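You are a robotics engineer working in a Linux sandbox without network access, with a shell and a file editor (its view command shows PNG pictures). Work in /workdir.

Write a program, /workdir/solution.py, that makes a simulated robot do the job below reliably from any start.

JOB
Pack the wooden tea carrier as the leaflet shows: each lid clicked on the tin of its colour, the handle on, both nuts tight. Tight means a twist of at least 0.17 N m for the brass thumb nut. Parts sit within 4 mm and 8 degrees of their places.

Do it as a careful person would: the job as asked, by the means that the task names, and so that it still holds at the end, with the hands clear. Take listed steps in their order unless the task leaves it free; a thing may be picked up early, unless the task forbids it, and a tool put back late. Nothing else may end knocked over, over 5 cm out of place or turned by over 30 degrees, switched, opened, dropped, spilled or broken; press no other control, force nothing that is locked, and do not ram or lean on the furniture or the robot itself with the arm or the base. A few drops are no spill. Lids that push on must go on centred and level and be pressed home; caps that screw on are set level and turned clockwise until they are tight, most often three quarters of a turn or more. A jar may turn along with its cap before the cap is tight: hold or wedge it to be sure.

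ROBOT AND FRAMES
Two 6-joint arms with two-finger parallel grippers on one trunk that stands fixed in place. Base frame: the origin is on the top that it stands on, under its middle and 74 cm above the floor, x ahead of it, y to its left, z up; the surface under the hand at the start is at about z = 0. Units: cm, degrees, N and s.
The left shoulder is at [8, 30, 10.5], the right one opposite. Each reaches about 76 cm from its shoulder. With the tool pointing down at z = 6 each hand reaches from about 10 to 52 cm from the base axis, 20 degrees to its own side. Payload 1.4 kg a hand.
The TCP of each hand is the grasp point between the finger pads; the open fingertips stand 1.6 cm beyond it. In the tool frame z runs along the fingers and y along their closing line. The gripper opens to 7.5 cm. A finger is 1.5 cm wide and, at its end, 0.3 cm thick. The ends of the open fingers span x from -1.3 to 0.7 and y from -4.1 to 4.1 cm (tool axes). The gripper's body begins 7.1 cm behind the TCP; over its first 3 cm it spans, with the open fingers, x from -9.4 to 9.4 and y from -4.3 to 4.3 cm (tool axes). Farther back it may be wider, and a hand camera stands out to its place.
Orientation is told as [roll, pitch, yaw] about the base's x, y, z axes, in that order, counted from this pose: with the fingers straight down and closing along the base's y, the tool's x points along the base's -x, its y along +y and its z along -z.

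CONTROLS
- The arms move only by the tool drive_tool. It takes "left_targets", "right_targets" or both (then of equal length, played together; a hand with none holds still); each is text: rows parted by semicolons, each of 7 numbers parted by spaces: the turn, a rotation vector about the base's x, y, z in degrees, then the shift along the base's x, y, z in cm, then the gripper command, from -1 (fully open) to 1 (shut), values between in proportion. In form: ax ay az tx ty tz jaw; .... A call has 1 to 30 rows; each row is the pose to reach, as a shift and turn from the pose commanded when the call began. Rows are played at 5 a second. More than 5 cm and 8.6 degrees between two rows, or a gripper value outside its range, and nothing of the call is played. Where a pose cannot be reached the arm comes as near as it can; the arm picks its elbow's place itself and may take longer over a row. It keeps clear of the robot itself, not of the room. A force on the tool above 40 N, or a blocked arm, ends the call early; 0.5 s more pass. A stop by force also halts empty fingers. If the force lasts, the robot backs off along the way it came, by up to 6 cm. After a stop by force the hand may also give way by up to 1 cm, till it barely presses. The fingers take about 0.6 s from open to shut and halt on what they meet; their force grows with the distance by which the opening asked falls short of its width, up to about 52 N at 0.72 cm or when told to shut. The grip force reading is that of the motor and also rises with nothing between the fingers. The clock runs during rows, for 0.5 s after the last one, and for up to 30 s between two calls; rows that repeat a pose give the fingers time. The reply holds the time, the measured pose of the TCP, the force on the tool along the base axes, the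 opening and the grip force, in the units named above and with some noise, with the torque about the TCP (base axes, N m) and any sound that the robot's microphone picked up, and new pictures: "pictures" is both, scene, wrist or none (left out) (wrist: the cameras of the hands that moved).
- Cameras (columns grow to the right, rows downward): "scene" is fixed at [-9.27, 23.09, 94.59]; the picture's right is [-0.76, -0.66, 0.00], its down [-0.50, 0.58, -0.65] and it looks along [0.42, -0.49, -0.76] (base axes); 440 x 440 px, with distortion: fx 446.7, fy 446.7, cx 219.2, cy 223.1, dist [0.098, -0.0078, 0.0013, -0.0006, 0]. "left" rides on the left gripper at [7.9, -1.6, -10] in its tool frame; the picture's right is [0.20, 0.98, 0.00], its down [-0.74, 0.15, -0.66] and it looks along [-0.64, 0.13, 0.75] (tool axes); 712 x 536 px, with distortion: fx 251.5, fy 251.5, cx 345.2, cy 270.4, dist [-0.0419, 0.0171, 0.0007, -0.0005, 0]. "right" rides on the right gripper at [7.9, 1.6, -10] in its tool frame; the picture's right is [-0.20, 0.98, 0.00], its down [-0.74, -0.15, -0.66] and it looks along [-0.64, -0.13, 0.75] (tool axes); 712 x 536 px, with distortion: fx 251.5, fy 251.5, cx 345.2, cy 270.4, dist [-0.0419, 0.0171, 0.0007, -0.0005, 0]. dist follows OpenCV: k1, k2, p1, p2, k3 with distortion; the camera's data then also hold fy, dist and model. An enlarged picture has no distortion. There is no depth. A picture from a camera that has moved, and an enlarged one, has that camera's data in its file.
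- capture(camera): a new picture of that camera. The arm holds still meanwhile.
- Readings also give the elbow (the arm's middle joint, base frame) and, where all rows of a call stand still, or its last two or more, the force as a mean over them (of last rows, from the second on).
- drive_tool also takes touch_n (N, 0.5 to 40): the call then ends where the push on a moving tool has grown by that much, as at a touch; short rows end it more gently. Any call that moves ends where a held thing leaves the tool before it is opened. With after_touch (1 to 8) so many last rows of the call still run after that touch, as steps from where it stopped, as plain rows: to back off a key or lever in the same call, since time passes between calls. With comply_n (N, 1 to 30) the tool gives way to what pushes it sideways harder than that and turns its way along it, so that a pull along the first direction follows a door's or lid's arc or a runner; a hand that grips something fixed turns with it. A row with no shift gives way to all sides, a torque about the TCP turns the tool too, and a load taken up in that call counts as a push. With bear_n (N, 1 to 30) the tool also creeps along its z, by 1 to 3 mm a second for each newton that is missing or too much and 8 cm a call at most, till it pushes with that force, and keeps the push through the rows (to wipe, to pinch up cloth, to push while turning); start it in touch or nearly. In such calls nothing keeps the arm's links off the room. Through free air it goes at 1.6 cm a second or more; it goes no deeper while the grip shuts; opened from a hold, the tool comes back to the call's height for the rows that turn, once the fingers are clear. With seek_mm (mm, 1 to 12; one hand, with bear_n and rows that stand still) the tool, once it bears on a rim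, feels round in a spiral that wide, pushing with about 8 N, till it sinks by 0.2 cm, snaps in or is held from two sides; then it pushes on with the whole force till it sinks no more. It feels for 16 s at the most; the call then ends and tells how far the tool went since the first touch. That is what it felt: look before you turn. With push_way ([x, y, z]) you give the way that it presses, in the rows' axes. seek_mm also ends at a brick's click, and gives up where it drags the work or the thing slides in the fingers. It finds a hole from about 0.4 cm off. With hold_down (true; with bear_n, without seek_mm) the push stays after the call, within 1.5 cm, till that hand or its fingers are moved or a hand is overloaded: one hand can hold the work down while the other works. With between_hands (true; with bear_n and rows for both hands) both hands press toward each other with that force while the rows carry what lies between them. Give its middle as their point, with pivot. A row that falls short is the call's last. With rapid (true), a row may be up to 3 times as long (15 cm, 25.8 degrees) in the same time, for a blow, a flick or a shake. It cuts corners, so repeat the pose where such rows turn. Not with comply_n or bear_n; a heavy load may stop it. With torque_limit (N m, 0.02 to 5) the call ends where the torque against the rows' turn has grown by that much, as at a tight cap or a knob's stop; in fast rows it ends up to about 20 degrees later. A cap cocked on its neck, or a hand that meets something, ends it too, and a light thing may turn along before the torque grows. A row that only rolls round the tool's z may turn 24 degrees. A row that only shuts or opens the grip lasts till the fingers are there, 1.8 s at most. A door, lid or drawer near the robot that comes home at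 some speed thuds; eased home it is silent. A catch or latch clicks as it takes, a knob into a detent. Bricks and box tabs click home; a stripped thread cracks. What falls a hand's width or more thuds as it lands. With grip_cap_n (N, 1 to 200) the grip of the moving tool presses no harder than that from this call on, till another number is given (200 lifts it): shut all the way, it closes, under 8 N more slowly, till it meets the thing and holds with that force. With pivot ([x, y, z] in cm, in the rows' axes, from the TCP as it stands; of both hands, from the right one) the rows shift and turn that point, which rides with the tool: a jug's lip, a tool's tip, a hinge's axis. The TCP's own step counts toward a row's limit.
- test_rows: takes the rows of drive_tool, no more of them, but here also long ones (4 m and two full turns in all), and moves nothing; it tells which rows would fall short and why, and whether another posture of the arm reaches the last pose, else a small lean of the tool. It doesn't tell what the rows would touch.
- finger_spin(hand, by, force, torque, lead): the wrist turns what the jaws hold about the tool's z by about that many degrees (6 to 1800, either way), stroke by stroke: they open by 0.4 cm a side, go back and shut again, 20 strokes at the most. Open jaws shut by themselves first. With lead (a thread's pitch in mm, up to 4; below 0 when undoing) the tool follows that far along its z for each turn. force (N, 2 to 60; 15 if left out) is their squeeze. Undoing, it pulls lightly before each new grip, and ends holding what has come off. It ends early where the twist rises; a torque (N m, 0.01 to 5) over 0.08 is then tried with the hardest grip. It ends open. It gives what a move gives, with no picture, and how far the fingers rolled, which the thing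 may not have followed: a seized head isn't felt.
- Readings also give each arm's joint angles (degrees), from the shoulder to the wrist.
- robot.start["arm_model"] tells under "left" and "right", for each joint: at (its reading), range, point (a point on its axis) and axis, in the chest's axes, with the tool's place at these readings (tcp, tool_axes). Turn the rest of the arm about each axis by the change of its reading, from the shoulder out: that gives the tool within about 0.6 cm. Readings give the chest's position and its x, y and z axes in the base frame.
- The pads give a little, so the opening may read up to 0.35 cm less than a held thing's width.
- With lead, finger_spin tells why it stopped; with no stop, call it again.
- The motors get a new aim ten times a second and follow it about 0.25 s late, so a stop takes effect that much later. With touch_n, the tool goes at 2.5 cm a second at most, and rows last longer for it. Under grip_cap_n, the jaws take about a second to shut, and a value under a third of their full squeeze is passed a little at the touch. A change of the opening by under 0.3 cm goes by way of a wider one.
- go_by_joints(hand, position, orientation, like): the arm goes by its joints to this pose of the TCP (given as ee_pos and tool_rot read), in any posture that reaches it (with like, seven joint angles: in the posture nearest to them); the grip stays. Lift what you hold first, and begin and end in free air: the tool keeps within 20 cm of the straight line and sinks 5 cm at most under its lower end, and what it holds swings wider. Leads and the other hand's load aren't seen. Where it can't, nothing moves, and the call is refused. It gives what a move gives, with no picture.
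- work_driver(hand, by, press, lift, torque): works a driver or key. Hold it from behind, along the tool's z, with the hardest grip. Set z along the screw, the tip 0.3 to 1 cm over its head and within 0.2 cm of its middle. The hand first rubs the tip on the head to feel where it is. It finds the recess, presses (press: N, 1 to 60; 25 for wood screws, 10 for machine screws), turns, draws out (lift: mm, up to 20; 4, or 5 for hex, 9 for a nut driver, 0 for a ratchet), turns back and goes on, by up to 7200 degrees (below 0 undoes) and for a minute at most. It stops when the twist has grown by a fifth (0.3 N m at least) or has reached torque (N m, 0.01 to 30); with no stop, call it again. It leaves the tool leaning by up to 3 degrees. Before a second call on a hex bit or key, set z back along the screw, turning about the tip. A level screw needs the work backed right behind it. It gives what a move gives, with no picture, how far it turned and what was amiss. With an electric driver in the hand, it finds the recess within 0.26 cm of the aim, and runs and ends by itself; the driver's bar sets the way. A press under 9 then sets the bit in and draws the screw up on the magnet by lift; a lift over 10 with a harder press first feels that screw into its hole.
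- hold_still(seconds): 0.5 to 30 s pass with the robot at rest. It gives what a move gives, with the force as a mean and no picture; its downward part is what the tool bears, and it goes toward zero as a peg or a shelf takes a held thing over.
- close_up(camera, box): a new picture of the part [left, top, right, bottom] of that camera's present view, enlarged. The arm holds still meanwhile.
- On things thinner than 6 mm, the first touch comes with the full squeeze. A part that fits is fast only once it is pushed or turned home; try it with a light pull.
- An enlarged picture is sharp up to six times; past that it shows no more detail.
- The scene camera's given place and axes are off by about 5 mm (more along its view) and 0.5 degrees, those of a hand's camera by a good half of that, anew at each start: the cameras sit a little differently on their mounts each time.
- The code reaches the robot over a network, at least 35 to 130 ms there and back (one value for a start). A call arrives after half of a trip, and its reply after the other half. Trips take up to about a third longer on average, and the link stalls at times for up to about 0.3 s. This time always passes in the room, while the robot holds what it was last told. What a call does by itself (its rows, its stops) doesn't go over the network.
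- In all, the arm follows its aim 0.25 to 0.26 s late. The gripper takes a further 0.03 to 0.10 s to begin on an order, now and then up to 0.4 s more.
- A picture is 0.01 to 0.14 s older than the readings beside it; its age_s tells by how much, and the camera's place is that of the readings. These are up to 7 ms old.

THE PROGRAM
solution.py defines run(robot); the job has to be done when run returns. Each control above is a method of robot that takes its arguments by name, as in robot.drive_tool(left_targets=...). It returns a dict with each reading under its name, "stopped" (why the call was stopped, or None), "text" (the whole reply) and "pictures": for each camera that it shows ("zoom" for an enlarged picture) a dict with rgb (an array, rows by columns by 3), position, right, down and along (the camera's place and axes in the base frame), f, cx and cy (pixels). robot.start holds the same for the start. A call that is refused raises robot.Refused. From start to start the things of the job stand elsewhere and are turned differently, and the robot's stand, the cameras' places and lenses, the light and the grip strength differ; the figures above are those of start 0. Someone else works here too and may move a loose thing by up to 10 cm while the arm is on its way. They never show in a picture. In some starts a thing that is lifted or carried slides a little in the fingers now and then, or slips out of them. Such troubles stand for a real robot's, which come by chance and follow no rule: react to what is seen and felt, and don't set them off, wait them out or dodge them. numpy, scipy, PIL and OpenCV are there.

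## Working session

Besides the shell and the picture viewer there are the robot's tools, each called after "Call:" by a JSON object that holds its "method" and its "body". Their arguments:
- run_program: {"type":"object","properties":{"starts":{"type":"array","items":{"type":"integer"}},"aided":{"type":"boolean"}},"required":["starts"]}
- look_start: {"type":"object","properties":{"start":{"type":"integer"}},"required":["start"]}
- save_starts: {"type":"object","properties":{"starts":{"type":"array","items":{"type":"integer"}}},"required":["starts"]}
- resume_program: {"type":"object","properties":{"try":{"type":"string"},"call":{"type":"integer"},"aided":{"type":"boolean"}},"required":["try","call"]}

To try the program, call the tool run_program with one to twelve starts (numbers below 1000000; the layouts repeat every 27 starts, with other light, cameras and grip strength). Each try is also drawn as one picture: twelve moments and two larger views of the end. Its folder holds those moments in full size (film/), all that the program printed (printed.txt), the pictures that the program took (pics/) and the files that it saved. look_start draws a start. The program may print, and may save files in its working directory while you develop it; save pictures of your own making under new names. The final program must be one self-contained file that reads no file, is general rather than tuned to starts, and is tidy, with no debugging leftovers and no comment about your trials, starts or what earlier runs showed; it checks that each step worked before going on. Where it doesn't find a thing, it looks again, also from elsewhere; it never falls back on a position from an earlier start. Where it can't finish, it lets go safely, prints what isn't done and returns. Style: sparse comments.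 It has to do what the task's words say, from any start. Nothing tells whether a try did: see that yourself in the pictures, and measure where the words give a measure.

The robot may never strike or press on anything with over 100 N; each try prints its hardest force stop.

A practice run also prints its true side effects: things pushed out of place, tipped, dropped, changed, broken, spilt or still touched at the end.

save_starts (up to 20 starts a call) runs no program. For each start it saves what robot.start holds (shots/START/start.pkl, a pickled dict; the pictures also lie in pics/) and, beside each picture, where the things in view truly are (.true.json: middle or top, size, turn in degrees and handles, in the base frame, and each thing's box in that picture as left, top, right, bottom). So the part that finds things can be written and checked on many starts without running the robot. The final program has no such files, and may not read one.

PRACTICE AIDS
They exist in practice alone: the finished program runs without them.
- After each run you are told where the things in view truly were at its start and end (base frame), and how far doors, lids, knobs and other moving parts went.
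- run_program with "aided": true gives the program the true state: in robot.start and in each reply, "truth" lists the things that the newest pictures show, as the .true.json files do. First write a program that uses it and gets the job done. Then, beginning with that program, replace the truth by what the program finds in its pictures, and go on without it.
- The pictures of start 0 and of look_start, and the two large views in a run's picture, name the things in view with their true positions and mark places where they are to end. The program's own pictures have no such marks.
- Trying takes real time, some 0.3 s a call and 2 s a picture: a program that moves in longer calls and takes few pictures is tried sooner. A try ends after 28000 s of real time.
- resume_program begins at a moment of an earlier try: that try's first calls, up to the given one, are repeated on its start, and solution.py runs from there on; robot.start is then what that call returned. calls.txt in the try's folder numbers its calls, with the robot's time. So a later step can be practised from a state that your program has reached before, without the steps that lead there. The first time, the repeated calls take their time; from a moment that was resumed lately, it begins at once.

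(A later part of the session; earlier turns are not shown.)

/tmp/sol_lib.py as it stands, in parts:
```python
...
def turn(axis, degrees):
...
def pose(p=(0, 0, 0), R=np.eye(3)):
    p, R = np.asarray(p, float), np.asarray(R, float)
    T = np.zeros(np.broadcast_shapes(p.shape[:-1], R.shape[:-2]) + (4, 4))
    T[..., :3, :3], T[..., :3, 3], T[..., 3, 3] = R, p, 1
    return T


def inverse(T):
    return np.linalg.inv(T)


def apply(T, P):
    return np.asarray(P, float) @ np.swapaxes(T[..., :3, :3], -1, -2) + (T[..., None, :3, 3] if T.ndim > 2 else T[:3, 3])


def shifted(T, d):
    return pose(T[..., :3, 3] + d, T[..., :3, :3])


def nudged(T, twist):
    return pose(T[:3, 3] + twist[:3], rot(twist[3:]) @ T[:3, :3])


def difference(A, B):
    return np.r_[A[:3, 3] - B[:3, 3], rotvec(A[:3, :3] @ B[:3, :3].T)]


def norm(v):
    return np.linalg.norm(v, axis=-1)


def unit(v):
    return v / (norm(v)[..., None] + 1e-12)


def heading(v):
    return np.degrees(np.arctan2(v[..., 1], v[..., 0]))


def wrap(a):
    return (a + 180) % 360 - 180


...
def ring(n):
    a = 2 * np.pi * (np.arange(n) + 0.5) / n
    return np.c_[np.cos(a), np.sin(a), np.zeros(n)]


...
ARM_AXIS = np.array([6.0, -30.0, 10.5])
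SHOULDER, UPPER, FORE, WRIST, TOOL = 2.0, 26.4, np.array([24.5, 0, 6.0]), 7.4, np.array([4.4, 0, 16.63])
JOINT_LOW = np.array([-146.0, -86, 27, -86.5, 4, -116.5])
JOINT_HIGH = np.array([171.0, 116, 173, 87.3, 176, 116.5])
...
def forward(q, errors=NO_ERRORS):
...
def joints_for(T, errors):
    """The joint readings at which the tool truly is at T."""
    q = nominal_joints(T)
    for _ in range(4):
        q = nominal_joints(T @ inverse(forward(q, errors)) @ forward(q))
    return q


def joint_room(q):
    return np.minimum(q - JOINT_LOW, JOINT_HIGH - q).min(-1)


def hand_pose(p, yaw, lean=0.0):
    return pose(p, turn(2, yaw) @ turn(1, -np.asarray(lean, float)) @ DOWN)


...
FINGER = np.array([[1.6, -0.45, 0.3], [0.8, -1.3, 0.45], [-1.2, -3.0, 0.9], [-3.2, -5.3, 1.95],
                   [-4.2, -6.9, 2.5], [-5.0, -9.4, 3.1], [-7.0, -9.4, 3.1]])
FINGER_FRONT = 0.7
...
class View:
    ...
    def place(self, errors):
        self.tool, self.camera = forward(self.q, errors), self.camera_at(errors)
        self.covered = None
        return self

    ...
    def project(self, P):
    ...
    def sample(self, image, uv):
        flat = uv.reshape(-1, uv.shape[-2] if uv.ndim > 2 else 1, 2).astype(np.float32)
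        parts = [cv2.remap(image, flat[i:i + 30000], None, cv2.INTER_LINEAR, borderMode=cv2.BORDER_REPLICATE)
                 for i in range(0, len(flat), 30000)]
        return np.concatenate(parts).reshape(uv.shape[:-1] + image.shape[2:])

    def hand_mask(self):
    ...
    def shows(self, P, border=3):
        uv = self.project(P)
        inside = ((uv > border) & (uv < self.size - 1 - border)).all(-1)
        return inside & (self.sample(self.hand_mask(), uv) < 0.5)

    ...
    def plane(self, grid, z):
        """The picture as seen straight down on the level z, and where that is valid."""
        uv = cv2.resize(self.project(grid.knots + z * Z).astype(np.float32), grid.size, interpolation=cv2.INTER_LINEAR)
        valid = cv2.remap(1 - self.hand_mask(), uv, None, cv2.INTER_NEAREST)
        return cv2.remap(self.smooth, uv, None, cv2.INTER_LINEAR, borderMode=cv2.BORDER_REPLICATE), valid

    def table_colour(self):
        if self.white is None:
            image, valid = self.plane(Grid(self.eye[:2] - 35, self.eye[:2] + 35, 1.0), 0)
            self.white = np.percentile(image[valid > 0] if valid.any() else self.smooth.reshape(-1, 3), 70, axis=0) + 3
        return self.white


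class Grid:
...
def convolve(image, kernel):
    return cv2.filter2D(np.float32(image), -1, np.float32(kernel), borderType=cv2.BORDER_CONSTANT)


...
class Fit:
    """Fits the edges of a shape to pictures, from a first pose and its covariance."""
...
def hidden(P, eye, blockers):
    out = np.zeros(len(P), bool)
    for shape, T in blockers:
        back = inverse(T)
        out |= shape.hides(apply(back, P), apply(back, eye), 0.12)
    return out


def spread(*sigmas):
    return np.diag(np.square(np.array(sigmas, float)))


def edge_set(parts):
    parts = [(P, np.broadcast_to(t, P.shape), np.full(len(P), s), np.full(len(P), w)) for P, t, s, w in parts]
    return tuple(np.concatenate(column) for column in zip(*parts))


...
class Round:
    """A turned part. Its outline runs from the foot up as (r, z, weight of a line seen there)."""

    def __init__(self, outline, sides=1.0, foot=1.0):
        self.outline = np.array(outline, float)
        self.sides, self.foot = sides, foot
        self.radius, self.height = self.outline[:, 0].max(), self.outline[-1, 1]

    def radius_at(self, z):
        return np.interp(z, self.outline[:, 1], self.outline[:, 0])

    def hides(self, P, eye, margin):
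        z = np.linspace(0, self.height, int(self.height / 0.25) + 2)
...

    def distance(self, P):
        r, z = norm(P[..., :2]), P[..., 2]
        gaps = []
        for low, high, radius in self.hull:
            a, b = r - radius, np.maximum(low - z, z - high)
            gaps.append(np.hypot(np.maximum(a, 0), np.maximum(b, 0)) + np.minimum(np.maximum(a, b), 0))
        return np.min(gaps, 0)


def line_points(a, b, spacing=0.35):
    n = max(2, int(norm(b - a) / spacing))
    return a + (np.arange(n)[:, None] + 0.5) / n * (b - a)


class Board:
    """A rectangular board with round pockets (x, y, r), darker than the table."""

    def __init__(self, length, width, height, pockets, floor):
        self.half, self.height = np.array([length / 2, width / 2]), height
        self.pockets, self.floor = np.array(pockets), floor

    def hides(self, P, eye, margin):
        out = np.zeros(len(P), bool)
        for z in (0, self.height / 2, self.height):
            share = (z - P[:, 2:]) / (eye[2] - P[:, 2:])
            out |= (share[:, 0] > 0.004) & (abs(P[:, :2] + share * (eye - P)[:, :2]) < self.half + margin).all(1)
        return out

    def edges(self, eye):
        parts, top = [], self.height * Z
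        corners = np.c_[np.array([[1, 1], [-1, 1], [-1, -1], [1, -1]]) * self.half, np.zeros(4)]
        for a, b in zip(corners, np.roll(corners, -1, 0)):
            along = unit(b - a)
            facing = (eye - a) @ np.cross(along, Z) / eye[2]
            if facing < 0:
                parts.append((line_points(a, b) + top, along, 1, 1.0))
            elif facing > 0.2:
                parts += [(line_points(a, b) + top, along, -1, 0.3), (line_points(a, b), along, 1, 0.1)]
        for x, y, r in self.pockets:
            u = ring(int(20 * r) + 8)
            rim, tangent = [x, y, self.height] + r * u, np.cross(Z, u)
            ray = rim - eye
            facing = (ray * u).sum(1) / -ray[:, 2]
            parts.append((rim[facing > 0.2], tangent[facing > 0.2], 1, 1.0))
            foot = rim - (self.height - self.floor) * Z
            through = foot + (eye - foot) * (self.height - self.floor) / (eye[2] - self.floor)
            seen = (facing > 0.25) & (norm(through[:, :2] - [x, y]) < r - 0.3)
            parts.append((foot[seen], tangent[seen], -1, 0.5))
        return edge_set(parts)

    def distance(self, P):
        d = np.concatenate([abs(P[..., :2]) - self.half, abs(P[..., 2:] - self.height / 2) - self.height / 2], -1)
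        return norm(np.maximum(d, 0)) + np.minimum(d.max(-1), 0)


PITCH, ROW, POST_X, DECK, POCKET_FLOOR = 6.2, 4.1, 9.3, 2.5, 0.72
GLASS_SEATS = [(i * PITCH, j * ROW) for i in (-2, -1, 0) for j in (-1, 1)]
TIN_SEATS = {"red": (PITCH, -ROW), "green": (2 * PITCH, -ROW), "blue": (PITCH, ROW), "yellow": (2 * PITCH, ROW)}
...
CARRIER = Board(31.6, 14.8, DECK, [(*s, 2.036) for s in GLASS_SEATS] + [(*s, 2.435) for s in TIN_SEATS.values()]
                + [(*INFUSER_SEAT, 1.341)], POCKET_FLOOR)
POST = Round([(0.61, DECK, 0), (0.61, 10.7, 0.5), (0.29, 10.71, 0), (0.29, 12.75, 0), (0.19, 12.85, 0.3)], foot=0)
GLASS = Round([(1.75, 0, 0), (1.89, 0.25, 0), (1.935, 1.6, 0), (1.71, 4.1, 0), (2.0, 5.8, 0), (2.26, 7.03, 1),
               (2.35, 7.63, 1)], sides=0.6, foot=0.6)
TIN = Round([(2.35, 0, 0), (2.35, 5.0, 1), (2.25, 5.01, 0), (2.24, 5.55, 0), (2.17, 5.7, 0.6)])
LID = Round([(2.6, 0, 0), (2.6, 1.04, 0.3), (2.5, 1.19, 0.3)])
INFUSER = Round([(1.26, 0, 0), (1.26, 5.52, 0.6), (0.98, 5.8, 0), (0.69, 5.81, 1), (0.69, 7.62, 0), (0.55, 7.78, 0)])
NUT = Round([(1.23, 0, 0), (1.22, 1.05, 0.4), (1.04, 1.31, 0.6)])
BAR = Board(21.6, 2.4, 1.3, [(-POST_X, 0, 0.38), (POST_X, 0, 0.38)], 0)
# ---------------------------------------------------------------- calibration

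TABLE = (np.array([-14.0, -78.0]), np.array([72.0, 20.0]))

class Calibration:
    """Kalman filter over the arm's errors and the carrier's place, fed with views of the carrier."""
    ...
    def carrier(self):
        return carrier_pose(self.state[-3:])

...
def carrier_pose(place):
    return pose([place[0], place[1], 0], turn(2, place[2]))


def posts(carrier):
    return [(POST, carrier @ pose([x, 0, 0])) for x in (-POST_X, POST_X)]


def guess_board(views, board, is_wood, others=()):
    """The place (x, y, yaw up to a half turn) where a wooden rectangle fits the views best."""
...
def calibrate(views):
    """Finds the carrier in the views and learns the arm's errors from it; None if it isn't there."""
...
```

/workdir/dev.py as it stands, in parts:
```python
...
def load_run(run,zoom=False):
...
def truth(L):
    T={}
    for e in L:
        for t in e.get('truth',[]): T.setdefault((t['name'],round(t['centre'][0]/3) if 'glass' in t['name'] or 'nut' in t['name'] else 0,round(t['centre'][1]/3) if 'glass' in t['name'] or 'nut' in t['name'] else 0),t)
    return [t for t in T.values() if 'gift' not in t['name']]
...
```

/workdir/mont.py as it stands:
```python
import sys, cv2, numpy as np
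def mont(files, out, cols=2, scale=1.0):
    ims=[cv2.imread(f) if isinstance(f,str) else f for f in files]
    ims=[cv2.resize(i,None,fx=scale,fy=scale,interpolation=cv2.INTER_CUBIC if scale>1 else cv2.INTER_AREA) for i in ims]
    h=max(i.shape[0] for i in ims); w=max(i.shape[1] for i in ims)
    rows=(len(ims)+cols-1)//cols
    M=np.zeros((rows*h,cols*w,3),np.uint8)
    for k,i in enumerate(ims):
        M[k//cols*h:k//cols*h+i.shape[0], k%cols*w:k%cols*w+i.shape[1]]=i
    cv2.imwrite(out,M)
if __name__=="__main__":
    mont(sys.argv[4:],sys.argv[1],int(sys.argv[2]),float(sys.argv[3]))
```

View /workdir/v/a.png

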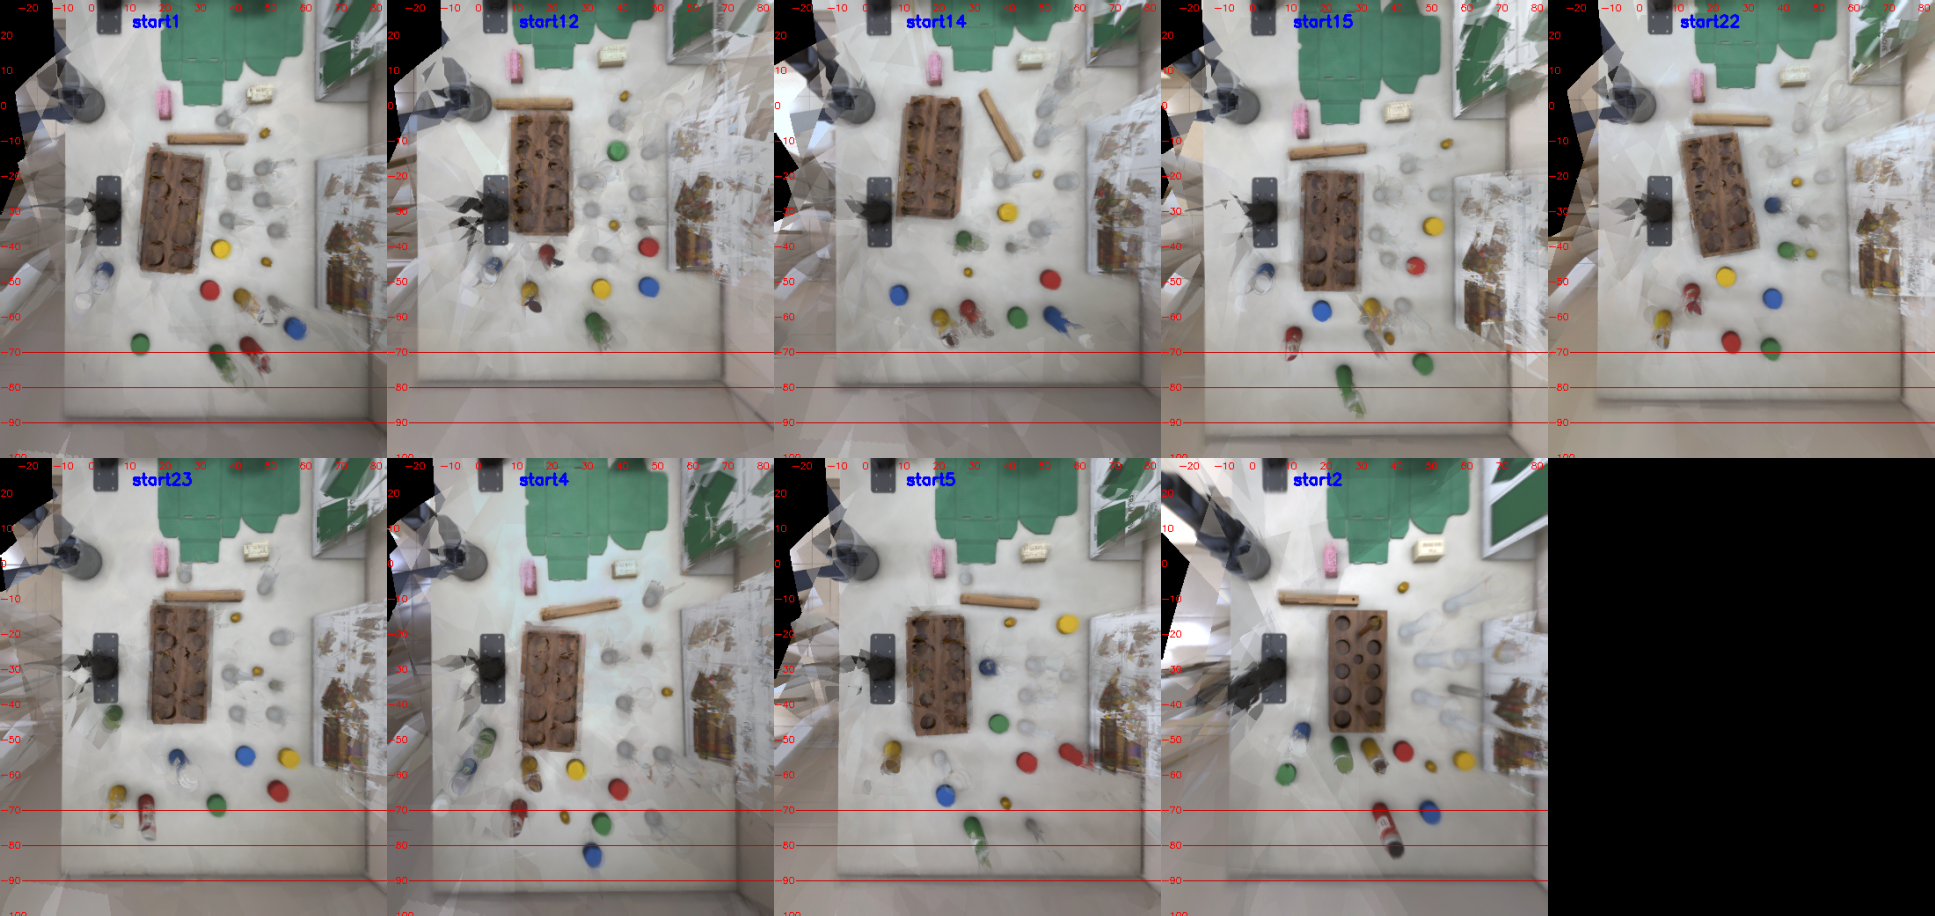

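```bash
cd /workdir && python3 - <<'E'
s=open('src/a_kin.py').read()
s+='''

def box_points(low, high, spacing):
    """Points on the faces of a box."""
    axes = [np.linspace(a, b, int(np.ceil((b - a) / spacing)) + 1) for a, b in zip(low, high)]
    P = np.array(list(itertools.product(*axes)))
    return P[((P == low) | (P == high))[:, np.array(low) != high].any(1)]


FINGER_SKIN = np.concatenate([
    box_points((np.interp(-z, -FINGER[:, 0], FINGER[:, 1]), 0, z),
               (FINGER_FRONT, np.interp(-z, -FINGER[:, 0], FINGER[:, 2]), z), 0.75)
    for z in np.arange(1.6, -7, -0.6)])
BODY_SKIN = np.concatenate([box_points((-9.4, -4.3, -9.4), (0.9, 4.3, -6.9), 1.3),
                            box_points((6.4, 0.1, -11.6), (9.4, 3.1, -8.6), 1.0),
                            box_points((0.9, 0, -11), (6.4, 2, -9.6), 1.5)])
LINK_RADIUS = 3.8


def hand_skin(width):
    finger = FINGER_SKIN + Y * width / 2
    return np.concatenate([finger, finger * [1, -1, 1], BODY_SKIN])


def link_points(q, tool):
    """Points along the middle of the upper arm, the forearm and the wrist."""
    out = turn(2, q[:, 0]) @ X
    a, b = np.radians(q[:, 1:2]), np.radians(q[:, 1:2] + q[:, 2:3] - 90)
    shoulder = ARM_AXIS + SHOULDER * out
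    elbow = shoulder + UPPER * (np.sin(a) * out + np.cos(a) * Z)
    wrist = elbow + (FORE[0] * np.cos(b) + FORE[2] * np.sin(b)) * out + (FORE[2] * np.cos(b) - FORE[0] * np.sin(b)) * Z
    hub, neck = np.swapaxes(apply(tool, [-TOOL, (-TOOL[0], 0, -12)]), 0, 1)
    spans = ((shoulder, elbow, 10), (elbow, wrist, 10), (wrist, hub, 3), (hub, neck, 2))
    return np.stack([a + (b - a) * (i + 1) / n for a, b, n in spans for i in range(n)], 1)
'''
open('src/a_kin.py','w').write(s)

s=open('src/c_shapes.py').read()
old=s[s.index("    def distance(self, P):\n        r, z = norm"):s.index("def line_points")]
new='''    def distance(self, P):
        r, z = np.hypot(P[..., 0], P[..., 1]), P[..., 2]
        return np.min([corner_gap(r - radius, np.maximum(-z, z - top)) for radius, top in self.columns], 0)

    def skin(self):
        return np.concatenate([radius * ring(20) + z * Z for radius, top in self.columns
                               for z in np.linspace(0, top, int(top / 1.2) + 2)] + [self.radius / 2 * ring(6)])


def corner_gap(a, b):
    return np.hypot(np.maximum(a, 0), np.maximum(b, 0)) + np.minimum(np.maximum(a, b), 0)


'''
s=s.replace(old,new)
s=s.replace('''        self.radius, self.height = self.outline[:, 0].max(), self.outline[-1, 1]
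''','''        self.radius, self.height = self.outline[:, 0].max(), self.outline[-1, 1]
        self.reach = np.hypot(self.radius, self.height)
        self.columns = [(self.radius, shoulder or self.height)]
        if shoulder:
            self.columns.append((self.outline[self.outline[:, 1] > shoulder, 0].max(), self.height))
''').replace("def __init__(self, outline, sides=1.0, foot=1.0):","def __init__(self, outline, sides=1.0, foot=1.0, shoulder=None):")
old=s[s.index("class Board:"):s.index("PITCH, ROW")]
new='''class Board:
    """A rectangular board with round pockets (x, y, r); shade is 1 if it is darker than all around it, else 0."""

    def __init__(self, length, width, height, pockets, floor, shade):
        self.half, self.height = np.array([length / 2, width / 2]), height
        self.pockets, self.floor, self.shade = np.array(pockets), floor, shade
        self.radius = self.reach = norm(self.half)

    def hides(self, P, eye, margin):
        out = np.zeros(len(P), bool)
        for z in (0, self.height / 2, self.height):
            share = (z - P[:, 2:]) / (eye[2] - P[:, 2:])
            out |= (share[:, 0] > 0.004) & (abs(P[:, :2] + share * (eye - P)[:, :2]) < self.half + margin).all(1)
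        return out

    def edges(self, eye):
        parts, top = [], self.height * Z
        corners = np.c_[np.array([[1, 1], [-1, 1], [-1, -1], [1, -1]]) * self.half, np.zeros(4)]
        for a, b in zip(corners, np.roll(corners, -1, 0)):
            along = unit(b - a)
            facing = (eye - a) @ np.cross(along, Z) / eye[2]
            if facing < 0:
                parts.append((line_points(a, b) + top, along, self.shade, 1.0))
            elif facing > 0.2:
                parts += [(line_points(a, b) + top, along, -self.shade, 0.3),
                          (line_points(a, b), along, self.shade, 0.1 if self.shade else 0.6)]
        for x, y, r in self.pockets:
            u = ring(int(20 * r) + 16)
            rim, tangent = [x, y, self.height] + r * u, np.cross(Z, u)
            ray = rim - eye
            facing = (ray * u).sum(1) / -ray[:, 2]
            seen = (facing > 0.2) | (self.floor == 0)
            parts.append((rim[seen], tangent[seen], 1, 1.0))
            foot = rim - (self.height - self.floor) * Z
            through = foot + (eye - foot) * (self.height - self.floor) / (eye[2] - self.floor)
            seen = (facing > 0.25) & (norm(through[:, :2] - [x, y]) < r - 0.3)
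            parts.append((foot[seen], tangent[seen], -1, 0.5))
        return edge_set(parts)

    def distance(self, P):
        flat = corner_gap(abs(P[..., 0]) - self.half[0], abs(P[..., 1]) - self.half[1])
        return corner_gap(flat, np.maximum(-P[..., 2], P[..., 2] - self.height))

    def skin(self):
        return box_points((*-self.half, 0), (*self.half, self.height), 0.8)


'''
s=s.replace(old,new).replace("POCKET_FLOOR)\n","POCKET_FLOOR, shade=1)\n").replace("0.38)], 0)","0.38)], 0, shade=0)")
s=s.replace("(0.19, 12.85, 0.3)], foot=0)","(0.19, 12.85, 0.3)],\n             foot=0, shoulder=10.7)").replace("(0.55, 7.78, 0)])","(0.55, 7.78, 0)],\n                shoulder=5.8)")
open('src/c_shapes.py','w').write(s)
s=open('src/d_cal.py').read()
s=s.replace("np.array([-14.0, -78.0]), np.array([72.0, 20.0])","np.array([-14.0, -94.0]), np.array([74.0, 22.0])")
open('src/d_cal.py','w').write(s)
E
cat > src/e_find.py <<'E'


# ---------------------------------------------------------------- finding things

HUES = {"red": 29, "yellow": 79, "green": 157, "blue": -117}


class Kind:
    """How one kind of part is recognised and held."""

    def __init__(self, name, shape, circle, wall, top, width, height, pad, force):
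        self.name, self.shape = name, shape
        self.circle, self.wall, self.top = circle, wall, top
        self.width, self.height, self.pad, self.force = width, height, np.array(pad), force


KINDS = {kind.name: kind for kind in (
    Kind("infuser", INFUSER, (0.69, 7.3), (6.6, 7.1), 0.5, 2.5, 5.1, (-0.1, 0, 0), 20),
    Kind("glass", GLASS, (2.3, 7.5), (7.35,), 0, 4.7, 7.0, (-0.1, 0, 0), 18),
    Kind("tin", TIN, (2.2, 5.6), (0.8, 1.3, 4.2, 4.6), 0, 4.7, 4.7, (-0.1, 0, 0), 25),
    Kind("lid", LID, (2.55, 1.0), (0.6,), 2.4, 5.2, 0.65, (0.05, 0, 1.15), 30),
    Kind("handle", BAR, None, (), 0, 2.4, 0.7, (0, 0, 1.1), 35),
    Kind("nut", NUT, (1.17, 1.0), (0.4, 0.8), 1.0, 2.45, 0.75, (0, 0, 1.1), 25))}


def ring_peaks(views, grid, radius, z):
    """Places where the views agree on a level circle of this size and height, the best first."""
    field = np.zeros((3,) + grid.size[::-1], np.float32)
    for view in views:
        image, valid = view.plane(grid, z)
        xx, yy, xy = gradients(image)
        distance = cv2.resize(np.float32(norm(grid.knots + z * Z - view.eye)), grid.size)
        weight = cv2.erode(valid, None) * np.minimum(1, 28 / distance) ** 3 * max(view.eye[2] - z, 1) / distance
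        edge = weight / (xx + yy + 0.03 ** 2)
        field += np.stack([weight, edge * (xx - yy), edge * 2 * xy])
    offsets = grid.offsets(radius + 0.6)
    band, angle = np.exp(-0.5 * ((norm(offsets) - radius) / 0.15) ** 2), 2 * np.radians(heading(offsets))
    seen, a, b = (convolve(f, k * band / band.sum()) for f, k in zip(field, (1, np.cos(angle), np.sin(angle))))
    score = (a + b) / (seen + 0.15)
    peak = (score >= cv2.dilate(score, np.ones((9, 9)))) & (score > 0.15)
    return grid.points[peak][np.argsort(-score[peak])]


def gradients(image):
    level = 8 * (cv2.transform(image, np.full((1, 3), 1 / 3)) + 25)
    gx, gy = cv2.Sobel(image, cv2.CV_32F, 1, 0), cv2.Sobel(image, cv2.CV_32F, 0, 1)
    return [cv2.transform(a * b, np.ones((1, 3))) / level ** 2 for a, b in ((gx, gx), (gy, gy), (gx, gy))]


def tints(view, kind, T):
    """Log colours on a round part's wall and top, against the table's."""
    u, shape = ring(24), kind.shape
    eye = apply(inverse(T), view.eye)
    P = [shape.radius_at(z) * u + z * Z for z in kind.wall]
    P = [p[(unit(eye - p) * u).sum(1) > 0.2] for p in P]
    P = apply(T, np.concatenate(P + [share * kind.top * u + shape.height * Z for share in (0.4, 0.8) if kind.top]))
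    if len(P) == 0:
        return np.zeros((0, 3))
    return np.log((view.sample(view.smooth, view.project(P)) + 3) / view.table_colour())[view.shows(P)]


def chroma(logs):
    return np.stack([logs[..., 0] - logs[..., 1], (logs[..., 0] + logs[..., 1]) / 2 - logs[..., 2]], -1)


def colour_name(logs):
    if len(logs) < 6:
        return None
    c = chroma(logs)
    c = np.median(c[norm(c) >= np.median(norm(c))], 0)
    if norm(c) < 0.2:
        return "black" if np.percentile(logs.mean(1), 35) < -0.7 else "grey"
    return min(HUES, key=lambda name: abs(wrap(heading(c) - HUES[name])))


def standing(shift, spin=0.01):
    return spread(shift, shift, 0.1, 0.3, 0.3, spin)


def examine(views, kind, T, shift=0.3, blockers=()):
    """Fits a part near T in the views that show it best: support, pose and colour."""
    skin = apply(T, kind.shape.skin()[::3])
    shares = [np.mean(view.shows(skin) & ~hidden(skin, view.eye, blockers)) for view in views]
    order = sorted(range(len(views)), key=lambda i: -shares[i] ** 3 / norm(views[i].eye - T[:3, 3]))
    views = [views[i] for i in order[:3] if shares[i] > 0.4]
    if not views:
        return 0.0, T, None
    cov = standing(shift, 0.01 if kind.circle else 3)
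    fits = [Fit([view], kind.shape, T, cov, 0.2 + shift, blockers) for view in views]
    support = np.array([fit.support for fit in fits])
    weight = support ** 6 / np.array([norm(view.eye - T[:3, 3]) for view in views]) ** 2 + 1e-12
    twist = weight @ np.array([difference(fit.pose, T) for fit in fits]) / weight.sum()
    logs = [tints(view, kind, fit.pose) for view, fit in zip(views, fits) if kind.circle]
    return (np.sort(support)[-2:].mean(), nudged(T, twist * [1, 1, 0, 0, 0, 1]),
            colour_name(np.concatenate(logs)) if logs else None)


def point_cloud(views):
    """Points triangulated from features that two views share."""
    rays, looks, points = [], [], [np.zeros((0, 3))]
    for view in views:
        grey = cv2.cvtColor(view.rgb, cv2.COLOR_RGB2GRAY)
        keys, look = cv2.SIFT_create(1200, contrastThreshold=0.02).detectAndCompute(grey, np.uint8(view.hand_mask() < 0.5))
        K = np.array([[view.f, 0, view.centre[0]], [0, view.f, view.centre[1]], [0, 0, 1]])
        xy = cv2.undistortPoints(np.float32([key.pt for key in keys])[:, None] - 0.25, K, np.float64(view.dist))[:, 0]
        rays.append(unit(np.c_[xy, np.ones(len(xy))] @ view.camera[:3, :3].T))
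        looks.append(unit(np.sqrt(look)))
    for i, j in itertools.combinations(range(len(views)), 2):
        base = views[j].eye - views[i].eye
        like = np.where(abs(unit(np.cross(base, rays[i])) @ rays[j].T) < 0.012, looks[i] @ looks[j].T, 0)
        partner = like.argmax(1)
        good = (like.max(1) > 0.88) & (like.argmax(0)[partner] == np.arange(len(like)))
        a, b = rays[i][good], rays[j][partner[good]]
        cosine = (a * b).sum(1)
        depth = (a @ base - cosine * (b @ base)) / (1 - cosine ** 2 + 1e-9)
        points.append((views[i].eye + depth[:, None] * a)[(depth > 20) & (depth < 80) & (cosine < 0.992)])
    return np.concatenate(points)


class Wall:
    reach = np.inf

    def __init__(self, point, normal):
        self.point, self.normal = np.array(point, float), np.array(normal, float)

    def distance(self, P):
        return (P - self.point) @ self.normal

    def hides(self, P, eye, margin):
        return np.zeros(len(P), bool)


def find_leaflet(views):
    """The plane of the leaflet that leans at the back of the table, or None."""
    P = point_cloud(views)
    P = P[(P[:, 2] > 3) & (norm(P[:, :2] - ARM_AXIS[:2]) > 35)]
    if len(P) < 40:
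        return None
    a, b, c = P[np.random.default_rng(0).integers(len(P), size=(3, 600))]
    normals = unit(np.cross(b - a, c - a))
    near = (abs(P @ normals.T - (a * normals).sum(1)) < 0.6) & (abs(normals[:, 2]) < 0.7) & (norm(normals) > 0.5)
    inside = near[:, near.sum(0).argmax()]
    for _ in range(3):
        middle = P[inside].mean(0)
        normal = np.linalg.svd(P[inside] - middle, full_matrices=False)[2][2]
        inside = abs((P - middle) @ normal) < 0.7
    normal *= np.sign((ARM_AXIS - middle) @ normal)
    return Wall(middle + 0.3 * normal, normal) if inside.sum() >= 40 else None


class Clutter:
    """Whatever lies on the table besides the known things: places where no view shows bare table."""
    reach, height = np.inf, 3.0

    def __init__(self, views, known):
        self.grid = grid = Grid(*TABLE, 0.4)
        bare = np.zeros(grid.size[::-1], bool)
        for view in views:
            image, valid = view.plane(grid, 0)
            logs = np.log((image + 3) / view.table_colour())
            xx, yy, _ = gradients(image)
            plain = (valid > 0) & (xx + yy < 0.045 ** 2) & (norm(chroma(logs)) < 0.13) & (logs[..., 1] > -0.9)
            plain &= norm(grid.points - view.eye) < 2.6 * view.eye[2]
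            bare |= cv2.morphologyEx(np.uint8(plain), cv2.MORPH_OPEN, np.ones((6, 6))) > 0
        for shape, T in known:
            if np.isfinite(shape.reach):
                bare |= shape.distance(apply(inverse(T), grid.points + shape.height / 2 * Z)) < 2.2
        taken = cv2.morphologyEx(np.uint8(~bare), cv2.MORPH_OPEN, np.ones((5, 5)))
        self.gap = cv2.distanceTransform(1 - taken, cv2.DIST_L2, 5) * grid.cell

    def distance(self, P):
        index = np.clip(((P[..., :2] - self.grid.low) / self.grid.cell).round().astype(int), 0, np.array(self.grid.size) - 1)
        return corner_gap(self.gap[index[..., 1], index[..., 0]], P[..., 2] - self.height)

    def hides(self, P, eye, margin):
        return np.zeros(len(P), bool)
E
cat > src/f_plan.py <<'E'


# ---------------------------------------------------------------- planning

HOVER, CRUISE_FLOOR, JOINT_MARGIN = 16.5, 9.3, 0.3
OWN_BASE = (Round([(4.5, 0, 0), (4.5, 14, 0)]), pose((*ARM_AXIS[:2], 0)))
FIXTURES = [(Round([(6, 0, 0), (6, 7, 0), (4.5, 7.1, 0), (4.5, 95, 0)], shoulder=7), pose()),
            (Wall((0, 22, 0), -Y), pose())]


def gaps_to(P, obstacles, far=3.0):
    """The least distance of each row of points from the obstacles, up to far."""
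    P = np.float32(P)
    best = np.full(len(P), far)
    low, high = P.min(1), P.max(1)
    for shape, T in obstacles:
        if np.isfinite(shape.reach):
            middle = apply(T, shape.height / 2 * Z)
            span = norm(T[:3, :2]) * shape.radius + abs(T[:3, 2]) * shape.height / 2 + far
            rows = ((low < middle + span) & (high > middle - span)).all(1)
            if rows.any():
                Q = P[rows][:, (P[rows, :, 2] < middle[2] + span[2]).any(0)]
                local = (Q - np.float32(T[:3, 3])) @ np.float32(T[:3, :3])
                best[rows] = np.minimum(best[rows], shape.distance(local).min(1))
        else:
            best = np.minimum(best, shape.distance(P[:, ::2]).min(1))
    return best


class Planner:
    """Plans for one state of the hand: its opening, the skin of what it holds and what is in its way."""

    def __init__(self, errors, obstacles, width, load=np.zeros((0, 3))):
        self.errors, self.obstacles = errors, obstacles
        self.skin, self.load = hand_skin(width), load

    def solve(self, T):
        q = joints_for(T, self.errors)
        return q, (joint_room(q) > JOINT_MARGIN) & (norm((forward(q, self.errors) - T)[..., :3, 3]) < 0.03)

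    def clearance(self, q, with_load=True):
        tool = forward(q, self.errors)
        skin = np.r_[self.skin, self.load] if with_load else self.skin
        camera = apply(tool, BODY_SKIN[-80:])[..., 2].min(1)
        return np.min([gaps_to(apply(tool, skin), self.obstacles + [OWN_BASE]), camera,
                       gaps_to(link_points(q, tool), self.obstacles, LINK_RADIUS + 3) - LINK_RADIUS], 0)

    def leaned(self, T, pivot):
        """The joints for these poses, each leaned outward about its pivot as little as the wrist needs."""
        lean = np.arange(0, 46, 1.0)
        hub = T[:, :3, 3] - T[:, :3, :3] @ TOOL - ARM_AXIS
        facing = turn(2, heading(hub))[:, None]
        R = facing @ turn(1, -lean) @ np.swapaxes(facing, -1, -2)
        arm = (R @ (T[:, :3, 3] - pivot)[:, None, :, None])[..., 0]
        q, ok = self.solve(pose(pivot[:, None] + arm, R @ T[:, None, :3, :3]))
        first = ok.argmax(1)
        return q[np.arange(len(T)), first], ok.any(1), lean[first]

    def rise(self, T, top=HOVER):
        """A path from T up to the cruising height, as straight as reach and obstacles allow, and its clearance."""
        lift = np.linspace(0, max(top - T[2, 3], 0.01), int(max(top - T[2, 3], 0) / 0.8) + 2)
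        out = unit((T[:3, 3] - ARM_AXIS) * [1, 1, 0])
        best = (np.inf, None, -np.inf)
        for drift, straight in ((0, 0), (-0.4, 3), (0.4, 3), (-0.9, 3), (0.9, 3), (-1.0, 7), (1.0, 7), (-1.6, 2.5)):
            poses = shifted(np.repeat(T[None], len(lift), 0), lift[:, None] * Z + drift * np.maximum(lift - straight, 0)[:, None] * out)
            q, ok, lean = self.leaned(poses, poses[:, :3, 3])
            if ok.all():
                gaps = self.clearance(q)
                wanted = np.minimum(gaps[0] + 0.15 * lift, 1.3)
                cost = 10 * np.maximum(wanted - gaps, 0).max() + lean.max() / 12 + abs(drift)
                best = min(best, (cost, q, gaps.min()), key=lambda option: option[0])
                if best[0] < 0.4:
                    break
        return best[1:]

    def cross(self, a, b):
        """A path between two raised postures that stays above all low things, and its clearance."""
        t = np.linspace(0, 1, int(norm((b - a) * [1, 1, 1, 0.5, 0.5, 0.3]) / 2.5) + 8)[:, None]
        bump = np.sin(np.pi / 2 * np.minimum(1, 4 * np.minimum(t, 1 - t)))
        best = (np.inf,)
        for back, up in sorted(itertools.product((0, 5, 11, -6, -13), (0, 5, 10, 17)), key=lambda o: abs(o[0]) + o[1]):
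            if (abs(back) + up) / 25 > best[0]:
                break
            q = a + t * (b - a) + bump * np.array([0, -back, -up, back + up, 0, 0])
            q = np.clip(q, np.minimum(JOINT_LOW, np.minimum(a, b)), np.maximum(JOINT_HIGH - JOINT_MARGIN, np.maximum(a, b)))
            lowest = apply(forward(q, self.errors), np.r_[self.skin[::4], self.load])[..., 2].min(1)
            gaps = np.minimum(self.clearance(q), lowest - min(CRUISE_FLOOR, lowest[0], lowest[-1]) + 2)
            wanted = np.minimum(np.minimum(gaps[0] + 10 * t, gaps[-1] + 10 * (1 - t))[:, 0], 2.0)
            best = min(best, (4 * np.maximum(wanted - gaps, 0).max() + (abs(back) + up) / 25, q, gaps.min()), key=lambda option: option[0])
        return best[1:]

    def rate(self, T, straight):
        """Costs of working at the poses T, which must be reached straight from above."""
        q, ok = self.solve(T)
        above, high = self.solve(shifted(T, straight * Z))
        ok &= high & (abs(q[:, 5]) < 113)
        gaps = np.full(len(T), -9.0)
        if ok.any():
            gaps[ok] = self.clearance(q[ok], with_load=False)
        spare = np.minimum(joint_room(q), joint_room(above))
        cost = 6 * np.maximum(1.2 - gaps, 0) ** 2 + 0.3 * (3 - gaps) + 0.2 * np.maximum(2.5 - spare, 0) + (q[:, 5] / 160) ** 2
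        return np.where(gaps > 0.15, cost, np.inf)


def grip_for(kind, lean, along=0.0):
    """The tool's pose in the frame of a part that it holds."""
    R = hand_pose(np.zeros(3), 0, lean)[:3, :3]
    height = kind.height
    if kind.pad[2] > 0:
        height += ((R @ (FINGER_SKIN[:12] - kind.pad).T)[2].min() + FINGER[0, 0] - kind.pad[2]) * -1
    return pose([along, 0, height] - R @ kind.pad, R)


def spun(T, yaws):
    return T @ pose(R=turn(2, np.array(yaws, float)))
E
cat > src/g_scene.py <<'E'


# ---------------------------------------------------------------- what is where

class Thing:
    def __init__(self, kind, colour):
        self.kind, self.shape, self.colour = KINDS[kind], KINDS[kind].shape, colour
        self.name = f"{colour} {kind}" if kind in ("tin", "lid") else kind
        self.place = None
        self.seat = None


class Scene:
    """The things of the job. A loose one has a place on the table, a packed one a seat in the carrier's frame."""

    def __init__(self):
        self.cal = Calibration()
        self.things = [Thing(kind, colour) for kind, colours in (
            ("tin", TIN_SEATS), ("lid", TIN_SEATS), ("glass", ["yellow"] * len(GLASS_SEATS)),
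            ("infuser", ["black"]), ("handle", [None]), ("nut", ["yellow"] * 2)) for colour in colours]
        self.walls, self.clutter = [], []

    def of(self, kind):
        return [thing for thing in self.things if thing.kind.name == kind]

    def pose_of(self, thing):
        return thing.place if thing.seat is None else self.cal.carrier @ thing.seat

    def solids(self, without=()):
        known = [thing for thing in self.things if thing not in without and self.pose_of(thing) is not None]
        return [(thing.shape, self.pose_of(thing)) for thing in known] + posts(self.cal.carrier)

    def obstacles(self, without=()):
        return self.solids(without) + [(CARRIER, self.cal.carrier)] + FIXTURES + self.walls + self.clutter

    def blockers(self, without=()):
        return [(shape, T) for shape, T in self.solids(without) if shape is not GLASS] + [(CARRIER, self.cal.carrier)]

    def missing(self):
        return [thing for thing in self.things if self.pose_of(thing) is None]

    def search(self, views, wanted, area=TABLE):
        """Gives places to those of the wanted things that stand in the views."""
        grid = Grid(*area, 0.2)
        for kind in dict.fromkeys(thing.kind for thing in wanted):
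            things = [thing for thing in wanted if thing.kind is kind]
            solids = self.solids() + [(CARRIER, self.cal.carrier)] + FIXTURES + self.walls[:1]
            if kind.circle:
                P = ring_peaks(views, grid, *kind.circle)
                P = P[gaps_to(P[:, None] + 0.6 * Z, solids) > 0.7 * min(kind.shape.radius, 2)] if len(P) else P
                starts = [pose(p) for p in P[:2 * len(things) + 4]]
            else:
                starts = [carrier_pose(guess_board(views, BAR, light_wood, solids))]
            finds = [examine(views, kind, T, 0.3 if kind.circle else 0.6, self.blockers()) for T in starts]
            for support, T, colour in sorted(finds, key=lambda find: -find[0]):
                note("   cand", kind.name, T[:2, 3], round(support, 2), colour)  #DBG
                thing = next((t for t in things if t.place is None and t.colour == colour), None)
                if thing and support > 0.6 and gaps_to(T[None, None, :3, 3] + 0.6 * Z, self.solids())[0] > 0.7:
                    thing.place = T

    def bound(self, views):
        """Takes the room as free only a little beyond the things, and notes what else lies on the table."""
        right = min(T[1, 3] for _, T in self.solids())
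        self.walls[1:] = [(Wall((0, right - 9.5, 0), Y), pose())]
        self.clutter = [(Clutter(views, self.solids() + [(CARRIER, self.cal.carrier)]), pose())]
E
sed -i 's/^SRC=.*/SRC="def note(*a): pass\\n"+"".join(open(f).read() for f in sorted(glob.glob("\/workdir\/src\/*.py")))/' dev.py
cat > t14.py <<'E'
from dev import *
import sol_lib
ims=[]
for run in sorted(glob.glob('runs/006*'))+['runs/004_start2']:
    L,V=load_run(run); tr=truth(L); car=tr[0]
    V=V[1:]; t=time.time()
    sc=Scene(); sc.cal=cal=calibrate(V[:5]+V[10:13]+V[8:10]); 
    G=cal.carrier@inverse(carrier_pose([*car['centre'][:2],cal.state[-1]]))
    V=[v.place(cal.errors) for v in V]; t1=time.time()
    w=find_leaflet(V[2:5]+V[10:13]); sc.walls=[(w,pose())]; t2=time.time()
    sc.search(V,sc.missing()); t3=time.time(); sc.bound(V)
    err=[]
    for x in tr[1:]:
        c=[t for t in sc.things if t.place is not None and (t.name in x['name'] or t.name=='handle' and 'bar' in x['name'])]
        err.append(min([norm(apply(G,x['centre'])[:2]-t.place[:2,3]) for t in c]+[99]))
    print(run,np.round([t1-t,t2-t1,t3-t2,time.time()-t3],1),w.point,w.normal,'missing',[t.name for t in sc.missing()],'err',np.round(max(err),2))
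    pickle.dump(sc,open(run+'/scene.pkl','wb'))
    im=cv2.cvtColor(np.uint8(np.clip(sc.clutter[0][0].gap*40,0,255)),cv2.COLOR_GRAY2BGR)
    for s,T in sc.solids(): cv2.circle(im,tuple(int(x) for x in (T[:2,3]-TABLE[0])/.4),int(min(s.radius,3)/.4),(0,0,255))
    ims.append(im[::-1])
mont(ims,'v/a.png',5,1.5)
E
python3 t14.py
```

```text
runs/006_start1 [ 5.6  1.7 13.7  0.5] [ 66.866 -43.146  10.007] [-0.949  0.015  0.314] missing [] err 0.46
runs/006_start12 [ 4.8  1.2 13.3  0.5] [ 57.518 -23.697  10.112] [-0.945  0.016  0.328] missing [] err 0.23
runs/006_start14 [ 4.9  1.2 13.8  0.5] [ 66.22  -27.496   9.355] [-0.946  0.016  0.324] missing [] err 0.41
runs/006_start15 [ 4.8  1.  13.5  0.5] [ 60.765 -40.619   9.821] [-0.947 -0.006  0.322] missing [] err 0.4
runs/006_start22 [ 4.7  1.1 11.2  0.4] [ 63.199 -29.938  10.163] [-0.936 -0.024  0.352] missing [] err 0.31
runs/006_start23 [ 4.   0.8 12.6  0.4] [ 65.679 -41.537   8.958] [-0.949  0.012  0.315] missing [] err 0.27
runs/006_start4 [3.2 0.9 9.8 0.3] [ 61.11  -36.331   8.983] [-0.95  -0.008  0.312] missing [] err 0.32
runs/006_start5 [ 4.6  0.8 10.   0.3] [ 66.814 -42.007   9.478] [-0.946  0.033  0.321] missing [] err 0.31
runs/004_start2 [ 3.7  0.7 16.4  0.6] [ 70.056 -18.656  12.375] [-0.942  0.001  0.336] missing [] err 0.33
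```

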